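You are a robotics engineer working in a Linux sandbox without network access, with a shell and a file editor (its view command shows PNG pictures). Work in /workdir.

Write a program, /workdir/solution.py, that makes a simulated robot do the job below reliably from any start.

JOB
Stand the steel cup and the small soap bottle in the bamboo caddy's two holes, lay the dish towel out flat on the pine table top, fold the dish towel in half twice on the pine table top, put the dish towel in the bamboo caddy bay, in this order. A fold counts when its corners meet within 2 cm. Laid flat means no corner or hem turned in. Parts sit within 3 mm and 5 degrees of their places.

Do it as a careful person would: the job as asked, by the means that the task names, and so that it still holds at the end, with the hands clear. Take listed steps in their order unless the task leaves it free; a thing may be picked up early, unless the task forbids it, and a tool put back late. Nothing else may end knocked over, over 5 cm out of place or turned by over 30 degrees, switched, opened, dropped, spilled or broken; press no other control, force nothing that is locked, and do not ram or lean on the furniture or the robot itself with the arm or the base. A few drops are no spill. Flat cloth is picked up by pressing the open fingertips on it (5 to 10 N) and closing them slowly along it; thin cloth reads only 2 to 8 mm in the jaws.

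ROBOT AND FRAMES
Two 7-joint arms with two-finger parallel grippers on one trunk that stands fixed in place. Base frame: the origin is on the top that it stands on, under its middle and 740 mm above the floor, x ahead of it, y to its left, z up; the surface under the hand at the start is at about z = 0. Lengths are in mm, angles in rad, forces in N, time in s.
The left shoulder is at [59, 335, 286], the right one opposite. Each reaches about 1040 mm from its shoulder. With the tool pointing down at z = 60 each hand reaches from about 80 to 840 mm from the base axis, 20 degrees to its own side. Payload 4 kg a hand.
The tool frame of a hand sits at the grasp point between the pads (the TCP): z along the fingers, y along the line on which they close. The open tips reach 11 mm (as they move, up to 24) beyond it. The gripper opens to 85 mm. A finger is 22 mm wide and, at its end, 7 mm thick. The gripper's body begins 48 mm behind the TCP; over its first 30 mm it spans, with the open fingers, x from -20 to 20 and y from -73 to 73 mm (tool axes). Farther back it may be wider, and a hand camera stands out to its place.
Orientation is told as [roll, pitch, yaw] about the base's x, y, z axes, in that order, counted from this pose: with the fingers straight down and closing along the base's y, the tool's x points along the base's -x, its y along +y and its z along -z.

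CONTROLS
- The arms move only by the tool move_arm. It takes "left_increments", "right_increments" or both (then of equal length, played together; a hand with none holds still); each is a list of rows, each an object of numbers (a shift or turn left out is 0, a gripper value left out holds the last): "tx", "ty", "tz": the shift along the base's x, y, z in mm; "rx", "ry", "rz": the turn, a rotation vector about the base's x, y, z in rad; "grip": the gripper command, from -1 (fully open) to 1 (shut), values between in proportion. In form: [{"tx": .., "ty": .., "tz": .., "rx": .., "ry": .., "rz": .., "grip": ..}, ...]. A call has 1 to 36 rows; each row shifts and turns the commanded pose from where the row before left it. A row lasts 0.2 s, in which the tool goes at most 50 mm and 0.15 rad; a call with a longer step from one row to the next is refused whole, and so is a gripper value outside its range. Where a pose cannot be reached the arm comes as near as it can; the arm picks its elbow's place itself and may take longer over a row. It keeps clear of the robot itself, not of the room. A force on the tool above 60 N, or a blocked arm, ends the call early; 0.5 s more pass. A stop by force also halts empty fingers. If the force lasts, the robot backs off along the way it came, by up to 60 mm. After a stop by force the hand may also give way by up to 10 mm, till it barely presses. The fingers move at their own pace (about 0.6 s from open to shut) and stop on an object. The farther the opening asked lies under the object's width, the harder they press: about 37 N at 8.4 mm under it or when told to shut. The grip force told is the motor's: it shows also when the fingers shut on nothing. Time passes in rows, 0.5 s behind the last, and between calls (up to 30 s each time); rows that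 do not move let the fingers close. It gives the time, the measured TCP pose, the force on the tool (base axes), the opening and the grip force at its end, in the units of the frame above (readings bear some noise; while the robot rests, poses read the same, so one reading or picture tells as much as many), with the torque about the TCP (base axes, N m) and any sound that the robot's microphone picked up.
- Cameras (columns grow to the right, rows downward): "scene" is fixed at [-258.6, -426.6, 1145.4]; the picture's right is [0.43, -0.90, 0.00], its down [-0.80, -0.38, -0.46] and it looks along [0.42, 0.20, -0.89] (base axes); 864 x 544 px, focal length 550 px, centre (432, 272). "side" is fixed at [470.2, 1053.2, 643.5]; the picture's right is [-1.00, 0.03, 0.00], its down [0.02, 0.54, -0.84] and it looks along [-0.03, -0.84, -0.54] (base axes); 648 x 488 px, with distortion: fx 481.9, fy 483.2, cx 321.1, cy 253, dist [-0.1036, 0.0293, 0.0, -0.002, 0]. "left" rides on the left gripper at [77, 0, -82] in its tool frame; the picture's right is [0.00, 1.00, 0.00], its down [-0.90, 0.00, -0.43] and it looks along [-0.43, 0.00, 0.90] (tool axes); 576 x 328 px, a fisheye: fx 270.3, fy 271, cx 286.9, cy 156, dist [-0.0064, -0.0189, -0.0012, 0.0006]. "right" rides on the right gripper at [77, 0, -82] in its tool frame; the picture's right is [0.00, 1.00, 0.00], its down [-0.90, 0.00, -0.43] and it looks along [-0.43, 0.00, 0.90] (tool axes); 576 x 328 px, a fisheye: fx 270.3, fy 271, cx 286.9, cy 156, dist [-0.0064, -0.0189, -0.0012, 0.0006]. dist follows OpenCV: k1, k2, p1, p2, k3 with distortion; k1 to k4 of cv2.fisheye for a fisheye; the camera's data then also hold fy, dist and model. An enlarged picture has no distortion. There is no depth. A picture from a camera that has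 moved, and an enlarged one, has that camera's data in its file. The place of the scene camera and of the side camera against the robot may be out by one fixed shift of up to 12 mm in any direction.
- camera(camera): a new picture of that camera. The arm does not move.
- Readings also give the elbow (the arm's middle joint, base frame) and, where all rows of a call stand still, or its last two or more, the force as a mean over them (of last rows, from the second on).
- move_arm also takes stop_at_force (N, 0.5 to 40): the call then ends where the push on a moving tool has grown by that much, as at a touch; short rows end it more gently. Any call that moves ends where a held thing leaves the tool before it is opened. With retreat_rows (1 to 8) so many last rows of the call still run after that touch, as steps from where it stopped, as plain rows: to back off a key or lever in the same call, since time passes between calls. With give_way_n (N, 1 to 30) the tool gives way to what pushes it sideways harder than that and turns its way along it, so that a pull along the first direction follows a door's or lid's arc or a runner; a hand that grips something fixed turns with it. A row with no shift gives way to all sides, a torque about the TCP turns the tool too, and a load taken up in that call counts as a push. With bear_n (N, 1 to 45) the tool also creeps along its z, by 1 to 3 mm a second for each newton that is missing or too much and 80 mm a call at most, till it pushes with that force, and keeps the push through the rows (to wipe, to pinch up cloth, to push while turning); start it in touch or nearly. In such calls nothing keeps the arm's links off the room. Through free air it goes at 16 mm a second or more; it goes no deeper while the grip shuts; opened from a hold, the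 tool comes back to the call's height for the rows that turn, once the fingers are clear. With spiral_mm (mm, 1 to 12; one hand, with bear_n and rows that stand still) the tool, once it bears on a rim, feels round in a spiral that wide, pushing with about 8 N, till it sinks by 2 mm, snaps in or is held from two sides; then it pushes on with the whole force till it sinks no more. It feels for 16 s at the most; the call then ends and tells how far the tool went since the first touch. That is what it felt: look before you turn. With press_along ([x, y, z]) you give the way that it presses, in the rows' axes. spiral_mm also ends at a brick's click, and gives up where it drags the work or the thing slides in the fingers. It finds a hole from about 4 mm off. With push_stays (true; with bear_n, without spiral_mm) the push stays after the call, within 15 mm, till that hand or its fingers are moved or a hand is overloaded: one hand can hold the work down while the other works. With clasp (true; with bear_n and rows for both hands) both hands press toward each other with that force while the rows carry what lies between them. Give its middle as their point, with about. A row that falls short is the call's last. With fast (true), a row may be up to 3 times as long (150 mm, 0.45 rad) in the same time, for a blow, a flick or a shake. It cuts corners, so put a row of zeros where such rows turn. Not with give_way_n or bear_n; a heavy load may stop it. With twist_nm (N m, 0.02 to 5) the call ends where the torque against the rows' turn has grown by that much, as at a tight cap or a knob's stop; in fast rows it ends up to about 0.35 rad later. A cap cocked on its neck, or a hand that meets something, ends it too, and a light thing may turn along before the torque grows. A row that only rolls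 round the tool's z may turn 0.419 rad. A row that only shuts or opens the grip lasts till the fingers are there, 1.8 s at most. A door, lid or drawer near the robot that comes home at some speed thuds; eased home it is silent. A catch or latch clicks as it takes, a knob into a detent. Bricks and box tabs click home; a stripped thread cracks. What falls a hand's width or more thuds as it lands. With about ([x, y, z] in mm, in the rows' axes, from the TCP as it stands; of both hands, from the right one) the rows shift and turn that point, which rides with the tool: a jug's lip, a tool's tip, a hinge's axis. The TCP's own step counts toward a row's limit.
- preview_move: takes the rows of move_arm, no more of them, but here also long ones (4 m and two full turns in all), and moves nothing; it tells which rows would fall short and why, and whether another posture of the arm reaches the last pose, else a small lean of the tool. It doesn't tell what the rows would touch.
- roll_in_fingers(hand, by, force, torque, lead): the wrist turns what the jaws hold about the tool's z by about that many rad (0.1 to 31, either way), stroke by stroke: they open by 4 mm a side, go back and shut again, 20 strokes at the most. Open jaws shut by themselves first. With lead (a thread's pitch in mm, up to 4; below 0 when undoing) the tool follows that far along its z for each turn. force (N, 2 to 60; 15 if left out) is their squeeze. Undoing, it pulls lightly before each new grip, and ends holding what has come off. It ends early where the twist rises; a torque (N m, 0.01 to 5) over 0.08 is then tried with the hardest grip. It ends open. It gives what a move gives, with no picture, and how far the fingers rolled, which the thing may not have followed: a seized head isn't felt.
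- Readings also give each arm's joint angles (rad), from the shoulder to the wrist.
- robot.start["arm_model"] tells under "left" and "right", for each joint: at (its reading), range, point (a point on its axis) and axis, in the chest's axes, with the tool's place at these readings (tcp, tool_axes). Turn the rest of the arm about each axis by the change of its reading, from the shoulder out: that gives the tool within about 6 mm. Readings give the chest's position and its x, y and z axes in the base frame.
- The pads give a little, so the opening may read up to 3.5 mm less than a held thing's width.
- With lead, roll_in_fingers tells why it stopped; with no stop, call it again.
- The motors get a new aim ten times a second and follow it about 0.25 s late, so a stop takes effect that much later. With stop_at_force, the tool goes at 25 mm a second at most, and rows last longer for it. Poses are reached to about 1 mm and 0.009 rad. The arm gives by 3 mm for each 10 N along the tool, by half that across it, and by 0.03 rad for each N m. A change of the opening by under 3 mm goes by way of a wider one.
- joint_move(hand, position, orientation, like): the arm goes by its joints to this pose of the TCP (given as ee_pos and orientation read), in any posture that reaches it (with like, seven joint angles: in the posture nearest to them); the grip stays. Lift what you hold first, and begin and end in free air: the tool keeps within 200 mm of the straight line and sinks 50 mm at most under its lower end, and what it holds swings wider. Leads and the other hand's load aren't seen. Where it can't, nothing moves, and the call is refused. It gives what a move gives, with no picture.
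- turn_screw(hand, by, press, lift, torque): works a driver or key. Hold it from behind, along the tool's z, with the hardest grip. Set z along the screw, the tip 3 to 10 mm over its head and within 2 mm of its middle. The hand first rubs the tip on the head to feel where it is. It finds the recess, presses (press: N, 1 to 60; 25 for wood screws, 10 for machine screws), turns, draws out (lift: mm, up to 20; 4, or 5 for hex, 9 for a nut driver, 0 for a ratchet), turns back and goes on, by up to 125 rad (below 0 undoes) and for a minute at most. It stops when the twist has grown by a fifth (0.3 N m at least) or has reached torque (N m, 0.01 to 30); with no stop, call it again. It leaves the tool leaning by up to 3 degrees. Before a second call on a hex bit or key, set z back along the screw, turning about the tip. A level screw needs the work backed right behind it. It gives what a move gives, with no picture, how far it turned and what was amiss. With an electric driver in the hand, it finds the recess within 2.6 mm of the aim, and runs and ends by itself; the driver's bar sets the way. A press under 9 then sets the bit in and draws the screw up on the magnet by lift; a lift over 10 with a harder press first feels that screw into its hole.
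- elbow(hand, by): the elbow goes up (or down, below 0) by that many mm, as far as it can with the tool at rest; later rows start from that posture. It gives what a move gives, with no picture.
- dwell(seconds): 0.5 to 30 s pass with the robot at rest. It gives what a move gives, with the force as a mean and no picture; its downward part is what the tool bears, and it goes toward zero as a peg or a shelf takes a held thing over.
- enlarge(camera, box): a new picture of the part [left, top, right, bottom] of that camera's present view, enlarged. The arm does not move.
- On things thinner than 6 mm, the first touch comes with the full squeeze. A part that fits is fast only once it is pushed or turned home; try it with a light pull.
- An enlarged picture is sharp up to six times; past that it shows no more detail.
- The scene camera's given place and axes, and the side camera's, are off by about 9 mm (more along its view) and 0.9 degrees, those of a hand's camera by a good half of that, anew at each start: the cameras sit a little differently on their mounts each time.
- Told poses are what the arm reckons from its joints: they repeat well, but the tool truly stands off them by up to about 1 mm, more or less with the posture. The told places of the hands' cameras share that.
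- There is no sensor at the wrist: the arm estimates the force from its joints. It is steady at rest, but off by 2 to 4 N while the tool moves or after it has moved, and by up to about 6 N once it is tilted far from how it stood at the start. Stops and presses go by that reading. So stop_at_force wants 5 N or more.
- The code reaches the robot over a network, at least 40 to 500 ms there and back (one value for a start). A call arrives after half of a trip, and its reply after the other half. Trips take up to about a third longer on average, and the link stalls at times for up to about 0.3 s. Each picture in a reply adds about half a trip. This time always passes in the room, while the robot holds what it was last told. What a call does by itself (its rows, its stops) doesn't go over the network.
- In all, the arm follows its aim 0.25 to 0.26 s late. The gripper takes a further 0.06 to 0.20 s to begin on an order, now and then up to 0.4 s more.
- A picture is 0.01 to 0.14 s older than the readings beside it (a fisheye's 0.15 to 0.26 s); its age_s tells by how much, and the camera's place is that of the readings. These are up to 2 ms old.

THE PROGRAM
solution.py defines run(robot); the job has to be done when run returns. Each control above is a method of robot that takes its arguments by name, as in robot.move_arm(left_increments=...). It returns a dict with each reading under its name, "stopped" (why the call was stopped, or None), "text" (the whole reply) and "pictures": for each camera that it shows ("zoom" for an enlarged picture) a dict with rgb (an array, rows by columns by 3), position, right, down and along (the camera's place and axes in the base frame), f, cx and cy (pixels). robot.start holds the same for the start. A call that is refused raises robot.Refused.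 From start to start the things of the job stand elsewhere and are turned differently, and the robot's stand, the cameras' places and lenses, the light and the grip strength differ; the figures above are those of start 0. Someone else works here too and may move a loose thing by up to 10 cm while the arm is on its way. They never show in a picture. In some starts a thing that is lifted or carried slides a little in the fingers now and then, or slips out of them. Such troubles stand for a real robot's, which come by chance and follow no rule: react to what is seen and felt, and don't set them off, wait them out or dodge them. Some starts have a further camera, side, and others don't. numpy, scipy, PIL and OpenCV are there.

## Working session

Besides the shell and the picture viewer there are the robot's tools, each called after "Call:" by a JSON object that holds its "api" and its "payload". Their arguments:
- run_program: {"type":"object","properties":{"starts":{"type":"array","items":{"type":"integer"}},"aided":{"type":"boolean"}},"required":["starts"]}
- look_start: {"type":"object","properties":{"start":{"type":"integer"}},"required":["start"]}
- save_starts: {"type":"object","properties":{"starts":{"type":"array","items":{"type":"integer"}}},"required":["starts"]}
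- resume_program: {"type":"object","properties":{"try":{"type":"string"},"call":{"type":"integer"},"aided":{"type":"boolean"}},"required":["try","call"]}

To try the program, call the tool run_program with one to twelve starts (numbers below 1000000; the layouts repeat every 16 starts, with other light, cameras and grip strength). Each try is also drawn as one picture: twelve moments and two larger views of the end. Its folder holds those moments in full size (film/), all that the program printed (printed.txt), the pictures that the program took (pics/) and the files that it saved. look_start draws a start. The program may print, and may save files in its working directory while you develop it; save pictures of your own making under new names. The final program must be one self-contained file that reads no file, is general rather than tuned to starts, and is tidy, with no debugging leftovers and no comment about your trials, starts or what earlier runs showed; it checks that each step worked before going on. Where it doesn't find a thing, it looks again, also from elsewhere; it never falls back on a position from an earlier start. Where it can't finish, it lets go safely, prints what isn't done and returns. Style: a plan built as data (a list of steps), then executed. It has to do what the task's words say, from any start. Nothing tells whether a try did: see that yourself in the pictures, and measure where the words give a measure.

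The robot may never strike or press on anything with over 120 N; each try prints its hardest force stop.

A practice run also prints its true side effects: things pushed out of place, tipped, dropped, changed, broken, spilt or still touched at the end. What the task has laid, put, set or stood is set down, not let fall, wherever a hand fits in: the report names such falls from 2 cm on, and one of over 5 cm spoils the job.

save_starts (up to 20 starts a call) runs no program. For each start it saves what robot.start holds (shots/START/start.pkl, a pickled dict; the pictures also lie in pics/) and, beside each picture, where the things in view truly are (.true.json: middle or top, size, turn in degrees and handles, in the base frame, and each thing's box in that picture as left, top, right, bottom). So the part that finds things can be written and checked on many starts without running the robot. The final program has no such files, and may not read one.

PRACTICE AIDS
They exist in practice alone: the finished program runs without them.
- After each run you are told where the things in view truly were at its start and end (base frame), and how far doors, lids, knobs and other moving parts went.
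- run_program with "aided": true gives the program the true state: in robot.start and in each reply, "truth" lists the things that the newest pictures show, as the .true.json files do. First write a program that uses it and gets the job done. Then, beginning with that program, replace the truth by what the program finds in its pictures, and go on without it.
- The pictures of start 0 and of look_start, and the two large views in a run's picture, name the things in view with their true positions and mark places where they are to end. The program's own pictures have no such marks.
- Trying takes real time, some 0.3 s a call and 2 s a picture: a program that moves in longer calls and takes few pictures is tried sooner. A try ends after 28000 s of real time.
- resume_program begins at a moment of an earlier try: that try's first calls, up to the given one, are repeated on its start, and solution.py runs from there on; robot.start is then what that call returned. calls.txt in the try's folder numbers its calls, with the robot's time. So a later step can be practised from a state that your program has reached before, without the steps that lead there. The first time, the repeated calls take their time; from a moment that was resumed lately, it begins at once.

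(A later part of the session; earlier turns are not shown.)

View /workdir/tmp/a.png

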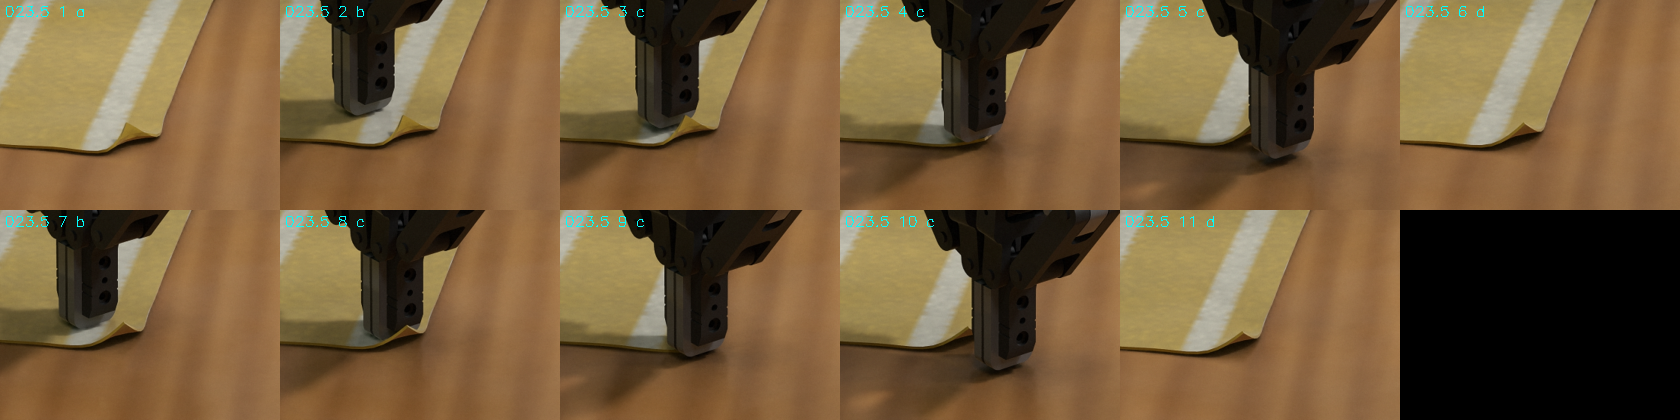

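```bash
cd /workdir; ls; ls dev; wc -l dev/*.py; cat dev/mk.sh; cat dev/p0_head.py dev/p1_motion.py
```

```text
dev
pics
runs
shots
solution.py
start0
tmp
base0.py
data.py
devlib.py
e1.py
e10.py
e11.py
e12.py
e13.py
e14.py
e15.py
e16.py
e17.py
e18.py
e19.py
e2.py
e20.py
e3.py
e4.py
e5.py
e6.py
e7.py
e8.py
e9.py
mk.sh
mock.py
mont.py
p0_head.py
p1_motion.py
p2_view.py
p3_find.py
p4_cloth.py
p5_eyes.py
p6_vessel.py
p7_towel.py
xlib.py
    43 dev/base0.py
    15 dev/data.py
    30 dev/devlib.py
    22 dev/e1.py
    33 dev/e10.py
    39 dev/e11.py
    15 dev/e12.py
    18 dev/e13.py
    13 dev/e14.py
    10 dev/e15.py
    19 dev/e16.py
    16 dev/e17.py
    12 dev/e18.py
    31 dev/e19.py
    26 dev/e2.py
    13 dev/e20.py
    20 dev/e3.py
    48 dev/e4.py
    36 dev/e5.py
    21 dev/e6.py
    12 dev/e7.py
    18 dev/e8.py
    88 dev/e9.py
    43 dev/mock.py
    16 dev/mont.py
   102 dev/p0_head.py
   370 dev/p1_motion.py
   216 dev/p2_view.py
   161 dev/p3_find.py
   124 dev/p4_cloth.py
   148 dev/p5_eyes.py
   157 dev/p6_vessel.py
   287 dev/p7_towel.py
   105 dev/xlib.py
  2327 total
#!/bin/bash
cd /workdir; for n in "$@"; do cat dev/$n.py; echo; done > solution.py; python3 -c "import solution" && echo built; rm -rf __pycache__
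"""Stow the cup and the soap bottle in the caddy, then spread, fold and stow the dish towel.

Lengths are in mm and angles in rad, in the robot's base frame.
"""
from dataclasses import dataclass, field
from itertools import combinations, product

import cv2
import numpy as np
from scipy import ndimage
from scipy.optimize import least_squares, minimize
from scipy.spatial.transform import Rotation

HANDS = ("left", "right")
SIDES = {"left": 1.0, "right": -1.0}
UP, AHEAD = np.array([0.0, 0.0, 1.0]), np.array([1.0, 0.0])


class Trouble(Exception):
    """A step did not work out."""


# ---------------------------------------------------------------- geometry

def unit(v):
    v = np.asarray(v, float)
    return v / np.maximum(np.linalg.norm(v, axis=-1, keepdims=True), 1e-9)


def dist(a, b):
    return float(np.linalg.norm(np.subtract(a, b)))


def at(xy, z):
    return np.array([xy[0], xy[1], z], float)


def bearing(v):
    return float(np.arctan2(v[1], v[0]))


def toward(angle):
    return np.array([np.cos(angle), np.sin(angle)])


def across(v):
    return np.array([-v[1], v[0]], float)


def wrap(angle):
    return (angle + np.pi) % (2 * np.pi) - np.pi


def turn(rotvec):
    return Rotation.from_rotvec(rotvec).as_matrix()


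def turn_between(a, b):
    return Rotation.from_matrix(b @ np.swapaxes(a, -1, -2)).as_rotvec()


def grip_frame(heading, lean=0.0):
    """Fingers down, the camera's side at `heading`, the fingertips swung to that side by `lean`."""
    return turn(UP * heading) @ np.diag([1.0, -1.0, -1.0]) @ turn([0.0, lean, 0.0])


def tipped(frame, direction, angle):
    """The frame with its fingertips swung by `angle` toward a level direction."""
    return turn(at(across(unit(direction)), 0) * -angle) @ frame


@dataclass
class Pose:
    p: np.ndarray
    R: np.ndarray
    gap: float = None

    def shifted(self, by, gap=None):
        return Pose(self.p + np.asarray(by, float), self.R, gap)

    def at_height(self, z, gap=None):
        return Pose(at(self.p, z), self.R, gap)


def steps_between(a, b, stride, swing):
    spin = np.linalg.norm(turn_between(a.R, b.R))
    return max(1, int(np.ceil(dist(a.p, b.p) / stride)), int(np.ceil(spin / swing)))


def blend(a, b, count):
    spin = turn_between(a.R, b.R)
    return [Pose(a.p + (b.p - a.p) * k / count, turn(spin * k / count) @ a.R, b.gap)
            for k in range(1, count + 1)]


def densify(path, stride=45.0, swing=0.2):
    dense = [path[0]]
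    for a, b in zip(path, path[1:]):
        dense += blend(a, b, steps_between(a, b, stride, swing))
    return dense


# ---------------------------------------------------------------- the arms and the room

FULL_GAP = 85.0
MOST_TWIST = 1.9
JOINT_MARGINS = np.array([0.25, 0.25, 0.25, 0.04, 0.25, 0.2, 0.25])
HAND_BALLS = np.array([
    [0, 0, -68, 36], [0, 0, -110, 42], [0, 0, -160, 48], [0, 0, -215, 48], [0, 0, -265, 48],
    [77, 0, -86, 22], [45, 0, -115, 22], [55, 25, -165, 26], [55, -25, -165, 26],
    [0, -14, -40, 17], [0, 14, -40, 17], [0, -4, 6, 11], [0, 4, 6, 11]], float)
NO_LOAD = HAND_BALLS[0]
FINGER_SIDES = np.r_[np.zeros(len(HAND_BALLS) - 3), -1, 1, -1, 1]
MAST_BALLS = np.array([[-0.27 * max(z - 130, 0), 0, z, 45] for z in range(40, 760, 70)]
                      + [[-113, 0, 830, 75]], float)


class Chain:
    """The kinematics of one arm, for many postures at once."""

    def __init__(self, model, chest):
        self.zero = np.array(model["at"])
        self.low, self.high = np.array(model["range"]).T
        self.points = np.array(model["point"]) + chest
        self.axes = unit(model["axis"])
        self.skew = np.cross(np.eye(3), self.axes[:, None, :])
        self.tcp = np.array(model["tcp"]) + chest
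        self.tool = Rotation.from_matrix(np.array(model["tool_axes"]).T).as_matrix()
        self.load = NO_LOAD

    def forward(self, q):
        change = (q - self.zero)[..., None, None]
        local = np.eye(3) + np.sin(change) * self.skew + (1 - np.cos(change)) * (self.skew @ self.skew)
        R, shift = np.tile(np.eye(3), (len(q), 1, 1)), np.zeros((len(q), 3))
        points, axes = np.empty((2, len(q), 7, 3))
        for j, point in enumerate(self.points):
            points[:, j], axes[:, j] = R @ point + shift, R @ self.axes[j]
            R = R @ local[:, j]
            shift = points[:, j] - R @ point
        return points, axes, R @ self.tcp + shift, R @ self.tool

    def solve(self, q, pose, rounds):
        """Least-norm steps toward a pose, as the arm takes them; gives postures and misses in mm."""
        for k in range(rounds + 1):
            points, axes, tcp, R = self.forward(q)
            error = np.hstack([(pose.p - tcp) / 1000, turn_between(R, pose.R)])
            if k == rounds:
                break
            J = np.concatenate([np.cross(axes, tcp[:, None] - points) / 1000, axes], axis=2)
            gram = np.swapaxes(J, 1, 2) @ J + 2e-4 * np.eye(6)
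            step = (J @ np.linalg.solve(gram, error[..., None]))[..., 0]
            q = q + step / np.maximum(1, np.abs(step).max(axis=1, keepdims=True) / 0.5)
        return q, np.linalg.norm(error * [1000, 1000, 1000, 200, 200, 200], axis=1)

    def postures(self, pose):
        """Postures that reach a pose, with the elbow swung from one side over the top to the other."""
        shoulder, wrist = self.points[1], pose.p - dist(self.tcp, self.points[5]) * pose.R[:, 2]
        upper, fore = dist(self.points[3], shoulder), dist(self.points[5], self.points[3])
        line, span = unit(wrist - shoulder), dist(wrist, shoulder)
        along, top = (upper ** 2 - fore ** 2 + span ** 2) / (2 * span), unit(UP - line[2] * line)
        around = toward(np.linspace(-1.4, 1.4, 29)).T @ [top, np.cross(line, top)]
        elbows = shoulder + along * line + np.sqrt(max(upper ** 2 - along ** 2, 1)) * around
        q = np.tile([0, 0.6, 0, 1.5, 0, 1.0, 0], (len(elbows), 1))
        for j in range(7):
            points, axes, _, R = self.forward(q)
            have, want = ((points[:, 3] - shoulder, elbows - shoulder), (points[:, 5] - points[:, 3], wrist - points[:, 3]),
                          (R[..., 2], pose.R[:, 2]), (R[..., 0], pose.R[:, 0]))[j // 2]
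            have, want = np.cross(axes[:, j], have), np.cross(axes[:, j], want)
            q[:, j] += np.arctan2((np.cross(have, want) * axes[:, j]).sum(axis=1), (have * want).sum(axis=1))
        q, miss = self.solve(q, pose, 4)
        q = wrap(np.r_[q[miss < 1], q[miss < 1] * [1, -1, 1, 1, 1, 1, 1] + [np.pi, 0, np.pi, 0, 0, 0, 0]])
        return q[(self.slack(q) > 0) & (np.abs(q[:, 2]) < MOST_TWIST)]

    def slack(self, q):
        """How far the joints stay from where the arm begins to dodge their ends."""
        return (np.minimum(q - self.low, self.high - q) - JOINT_MARGINS).min(axis=1)

    def follow(self, q, poses):
        """The postures that the arm passes along poses (poses, postures, joints), and its worst misses."""
        trail, miss = [], 0
        for pose in poses:
            q, off = self.solve(q, pose, 2)
            trail.append(q)
            miss = np.maximum(miss, off)
        return np.array(trail), miss

    def balls(self, q, gap):
        """Balls that cover the arm and its load: middles (postures, balls, 3) and radii; the last four are the fingers."""
        points, _, tcp, R = self.forward(q)
        shoulder, elbow, wrist = points[:, 1], points[:, 3], points[:, 5]
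        links = [shoulder + (elbow - shoulder) * k for k in (0.4, 0.6, 0.8, 1.0)]
        links += [elbow + (wrist - elbow) * k for k in (0.25, 0.5, 0.75, 1.0)]
        parts = np.r_[[self.load], HAND_BALLS]
        hand = parts[:, :3] + np.reshape(gap, (-1, 1, 1)) / 2 * FINGER_SIDES[:, None] * [0, 1, 0]
        middles = np.concatenate([np.stack(links, 1), tcp[:, None] + hand @ np.swapaxes(R, 1, 2)], axis=1)
        return middles, np.r_[52, 52, 54, 58, 52, 48, 48, 54, parts[:, 3]]


@dataclass
class Room:
    """The two walls at the table, the wall cabinet with its lamp over it, and what stands on it."""
    back: float
    right: float
    things: dict = field(default_factory=dict)

    CABINET_DEPTH, CABINET_HEIGHT = 402.0, 676.0
    LAMP_FROM_WALL, LAMP_HALF, LAMP_HEIGHT = 360.0, 25.0, 660.0
    DOOR_FROM_CORNER, DOOR_FRAME = 630.0, 30.0

    def clearance(self, middles, radii, but=None):
        x, y, z = np.moveaxis(middles, -1, 0)
        under, before = self.CABINET_HEIGHT - z, self.back - self.CABINET_DEPTH - x
        beside, behind = y - self.right - self.DOOR_FRAME, x - self.back + self.DOOR_FROM_CORNER
        lamp = outside(self.LAMP_HEIGHT - z, np.abs(self.back - self.LAMP_FROM_WALL - x) - self.LAMP_HALF)
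        gaps = [self.back - x, y - self.right, outside(under, before), outside(beside, behind), lamp]
        for middle, axis, half, rounding, top in (self.things[name] for name in self.things if name != but):
            off = middles[..., :2] - middle
            level = outside(np.abs(off @ axis) - half[0], np.abs(off @ across(axis)) - half[1]) - rounding
            gaps.append(outside(level, z - top))
        free = np.min(gaps, axis=0) - radii
        free[:, :-4] = np.minimum(free[:, :-4], z[:, :-4] - radii[:-4])
        return free.min(axis=1)

    def put(self, name, middle, top, half=(0, 0), axis=(1, 0), rounding=0.0):
        self.things[name] = (np.array(middle[:2], float), np.array(axis, float), half, rounding, top)


def outside(a, b):
    """The signed distance from a corner whose faces lie at the signed distances a and b."""
    return np.hypot(np.maximum(a, 0), np.maximum(b, 0)) + np.minimum(np.maximum(a, b), 0)


def ball_gap(middles, radii, others, other_radii):
    apart = np.linalg.norm(middles[..., :, None, :] - others[..., None, :, :], axis=-1)
    return (apart - radii[:, None] - other_radii).min(axis=(-1, -2))


class Body:
    """Moves the two arms and keeps them clear of the room."""

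    def __init__(self, robot):
        self.robot, self.state, self.room, self.target = robot, robot.start, None, None
        chest = np.array(robot.start["chest position"])
        self.chains = {hand: Chain(robot.start["arm_model"][hand], chest) for hand in HANDS}
        self.random = np.random.default_rng(0)

    def pose(self, hand):
        R = Rotation.from_euler("xyz", self.state[hand + "_orientation"]).as_matrix() @ np.diag([-1.0, 1, -1])
        return Pose(np.array(self.state[hand + "_ee_pos"], float), R)

    def joints(self, hand):
        return np.array([self.state[hand + "_joint angles"]], float)

    def gap(self, hand):
        return self.state[hand + "_finger_gap"]

    def force(self, hand):
        return np.array(self.state[hand + "_wrist_force"], float)

    def call(self, control, **arguments):
        try:
            self.state = getattr(self.robot, control)(**arguments)
        except self.robot.Refused as refusal:
            raise Trouble(f"{control} was refused: {refusal}") from refusal
        return self.state["stopped"]

    def balls(self, hand):
        return self.chains[hand].balls(self.joints(hand), self.gap(hand))

    def clearance(self, hand, q, gap=None, alone=False):
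        """How far an arm keeps from the room, the mast and, unless `alone`, the other arm and the thing it is after."""
        middles, radii = self.chains[hand].balls(q, self.gap(hand) if gap is None else gap)
        free = np.minimum(self.room.clearance(middles, radii, self.target if alone else None),
                          ball_gap(middles, radii, MAST_BALLS[:, :3], MAST_BALLS[:, 3]) - 10)
        if not alone:
            free = np.minimum(free, ball_gap(middles, radii, *self.balls(other_hand(hand))) - 10)
        return free

    def gaps(self, hand, poses):
        gaps = [self.gap(hand)]
        for pose in poses:
            gaps.append(gaps[-1] if pose.gap is None else pose.gap)
        return np.array(gaps[1:], float)

    def rate(self, hand, q, path, later=()):
        """The merit of each posture for a path, and for poses to come `later`, when the other arm has moved.

        Below zero it will not do.
        """
        chain, poses = self.chains[hand], densify([*path, *later])
        trail, miss = chain.follow(q, poses)
        flat, gaps = trail.reshape(-1, 7), np.repeat(self.gaps(hand, poses), len(q))
        now = len(densify(path)) * len(q)
        free = self.clearance(hand, flat[:now], gaps[:now])
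        if later:
            free = np.r_[free, self.clearance(hand, flat[now:], gaps[now:], alone=True)]
        points, _, tcp, _ = chain.forward(flat)
        own_side = SIDES[hand] * points[:, 3, 1] - np.minimum(SIDES[hand] * tcp[:, 1] - 120, 190)
        merit = np.min([free, own_side, 600 * chain.slack(flat)], axis=0).reshape(trail.shape[:2]).min(axis=0)
        return np.minimum(np.minimum(merit, 150 - 50 * miss), 40.0)

    def best_posture(self, hand, path, later=()):
        q = self.chains[hand].postures(path[0])
        if not len(q):
            return -1000.0, None
        merit = self.rate(hand, q, path, later)
        best = np.argmax(merit - 2 * np.abs(q[:, 2]) - 2 * np.abs(q - self.joints(hand)).sum(axis=1))
        return float(merit[best]), q[best]

    def choose(self, hand, plans, enough=20.0):
        """Of plans (path, later poses, ...), the first that leaves enough room, or else the roomiest."""
        best = (0.0, None)
        for plan in plans:
            merit = self.best_posture(hand, *plan[:2])[0]
            if merit > best[0]:
                best = (merit, plan)
            if merit >= enough:
                break
        return best[1]

    def go_to_any(self, hand, poses):
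        """Go to one of these poses, if possible to one of the first few by a straight move; False if to none."""
        poses = list(poses)
        for pose in poses[:32]:
            if self.can_glide(hand, [pose], (), 12.0):
                self.move({hand: [pose]}, rest=2)
                return True
        plan = self.choose(hand, (([pose], ()) for pose in poses))
        if plan:
            self.reach(hand, *plan)
        return plan is not None

    def reach(self, hand, path, later=()):
        """Go through free air to the start of a path, in a posture that suits all of it."""
        merit, goal = self.best_posture(hand, path, later)
        if merit < 0:
            raise Trouble(f"the {hand} hand has no room at {np.round(path[0].p)}")
        if not self.can_glide(hand, path, later, min(merit, 20.0) - 3):
            self.swing(hand, goal)
        self.move({hand: path[:1]}, rest=2)

    def can_glide(self, hand, path, later, merit):
        """Whether a straight move of the tool is clear and leaves a posture that suits the path."""
        here, q = self.pose(hand), self.joints(hand)
        if np.linalg.norm(turn_between(here.R, path[0].R)) > 2.6:
            return False
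        if self.rate(hand, q, [here, path[0]])[0] < max(min(merit, self.clearance(hand, q)[0] - 3), 0):
            return False
        q = self.chains[hand].follow(q, densify([here, path[0]]))[0][-1]
        return self.rate(hand, q, path, later)[0] >= max(merit, 0) and abs(q[0, 2]) < MOST_TWIST

    def swing(self, hand, goal):
        """Go by the joints to a posture; where the robot declines a way, try another."""
        for attempt in range(6):
            try:
                for q in self.route(hand, self.joints(hand)[0], goal, detour=attempt > 0):
                    _, _, tcp, R = self.chains[hand].forward(q[None])
                    angles = Rotation.from_matrix(R[0] @ np.diag([-1.0, 1, -1])).as_euler("xyz")
                    stopped = self.call("joint_move", hand=hand, position=tcp[0].tolist(),
                                        orientation=angles.tolist(), like=q.tolist())
                    if stopped or np.abs(self.joints(hand) - q).max() > 0.35:
                        raise Trouble(f"the {hand} arm left its way: {stopped}")
                return
            except Trouble:
                if attempt == 5:
                    raise

    def route(self, hand, start, goal, detour):
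        """Postures to pass on a clear way between two postures, the goal included."""
        chain, ends = self.chains[hand], np.array([start, goal])
        at_ends, lowest = self.clearance(hand, ends) - 3, min(*chain.forward(ends)[2][:, 2], 90.0) - 5

        def clear(a, b, margin, steps=12):
            trail = np.linspace(*np.broadcast_arrays(a, b), steps, axis=1).reshape(-1, 7)
            needed = np.minimum((at_ends + 12 * np.linalg.norm(trail[:, None] - ends, axis=-1)).min(axis=1), margin)
            good = (self.clearance(hand, trail) >= needed) & (chain.forward(trail)[2][:, 2] >= lowest)
            return good.reshape(-1, steps).all(axis=1)

        if not detour and clear(ends[:1], ends[1:], 15, 24)[0]:
            return self.hops(chain, start, goal)
        for spread, count, margin in ((0.25, 100, 15), (0.5, 300, 15), (0.3, 300, 5), (0.7, 800, 5), (0.5, 800, 0)):
            vias = start + (goal - start) * self.random.random((count, 1)) + spread * self.random.normal(size=(count, 7))
            vias = np.clip(vias, chain.low + JOINT_MARGINS, chain.high - JOINT_MARGINS)
            vias = vias[clear(vias, vias, margin, 1)]
            firsts, lasts = (vias[clear(end, vias, margin)] for end in ends)
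            ways = np.array([(start, a, b, goal) for a, b in product(firsts[:100], lasts[:100])]).reshape(-1, 4, 7)
            legs = np.linalg.norm(np.diff(ways, axis=1), axis=-1)
            ways = ways[np.argsort((legs + (legs > 0)).sum(axis=1))[:300]]
            for way in ways[clear(ways[:, 1], ways[:, 2], margin)]:
                if clear(way[:-1], way[1:], margin - 3, 30).all():
                    return [q for a, b in zip(way, way[1:]) if dist(a, b) for q in self.hops(chain, a, b)]
        raise Trouble(f"the {hand} arm finds no clear way")

    @staticmethod
    def hops(chain, a, b):
        """Cuts a straight way of the joints into hops over which the tool strays little."""
        for count in range(1, 9):
            tcp = chain.forward(np.linspace(a, b, 2 * count + 1))[2]
            if np.linalg.norm(tcp[1::2] - (tcp[:-1:2] + tcp[2::2]) / 2, axis=1).max() < 45:
                break
        return list(np.linspace(a, b, count + 1)[1:])

    def lay_out(self, paths, stride=45.0, swing=0.14):
        """The poses of both hands, row by row, from where they stand."""
        poses = {hand: [self.pose(hand)] for hand in paths}
        for goals in zip(*paths.values()):
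            count = max(steps_between(poses[hand][-1], goal, stride, swing) for hand, goal in zip(paths, goals))
            for hand, goal in zip(paths, goals):
                poses[hand] += blend(poses[hand][-1], goal, count)
        return poses

    def objection(self, poses):
        """Why the hands should not go along these poses, if there is a reason."""
        balls = {hand: self.balls(hand) for hand in HANDS}
        for hand, way in poses.items():
            trail, miss = self.chains[hand].follow(self.joints(hand), way)
            balls[hand] = self.chains[hand].balls(trail[:, 0], self.gaps(hand, way))
            free = self.clearance(hand, trail[:, 0], self.gaps(hand, way), alone=True)
            if miss[0] > 8:
                return f"the {hand} hand would fall short"
            if free.min() < min(free[0], 0) - 4:
                return f"the {hand} arm would touch something near {np.round(way[np.argmin(free)].p)}"
        apart = ball_gap(*balls["left"], *balls["right"])
        return "the arms would meet" if apart.min() < min(apart[0], 8) - 4 else None

    def move(self, paths, stride=45.0, swing=0.14, rest=0, **options):
        """Lead one hand or both through poses; tells why the move was stopped, if it was."""
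        poses = self.lay_out(paths, stride, swing)
        objection = self.objection(poses)
        if objection:
            raise Trouble(objection)
        rows = {hand: [row_between(a, b) for a, b in zip(way, way[1:])] + [{"tx": 0.0}] * rest
                for hand, way in poses.items()}
        stopped = self.play(rows, **options)
        if not options:
            if stopped:
                raise Trouble(stopped)
            for hand, way in poses.items():
                if dist(self.pose(hand).p, way[-1].p) > 12:
                    raise Trouble(f"the {hand} hand fell short of {np.round(way[-1].p)}")
        return stopped

    def play(self, rows, **options):
        for first in range(0, len(next(iter(rows.values()))), 36):
            chunk = {hand + "_increments": r[first:first + 36] for hand, r in rows.items()}
            stopped = self.call("move_arm", **chunk, **options)
            if stopped:
                return stopped
        return None

    def set_gap(self, hands, gap):
        self.play({hand: [{"grip": grip_for(gap)}] for hand in hands})


def row_between(a, b):
    row = dict(zip(("tx", "ty", "tz", "rx", "ry", "rz"), np.r_[b.p - a.p, turn_between(a.R, b.R)].tolist()))
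    return row if b.gap is None else {**row, "grip": grip_for(b.gap)}


def tip_reach(gap):
    """How far the fingertips reach beyond the TCP."""
    return 11 + 13.5 * np.sqrt(1 - np.clip(gap / FULL_GAP, 0, 1) ** 2)


def grip_for(gap):
    return float(np.clip(1 - 2 * gap / FULL_GAP, -1, 1))


def other_hand(hand):
    return HANDS[1 - HANDS.index(hand)]
```

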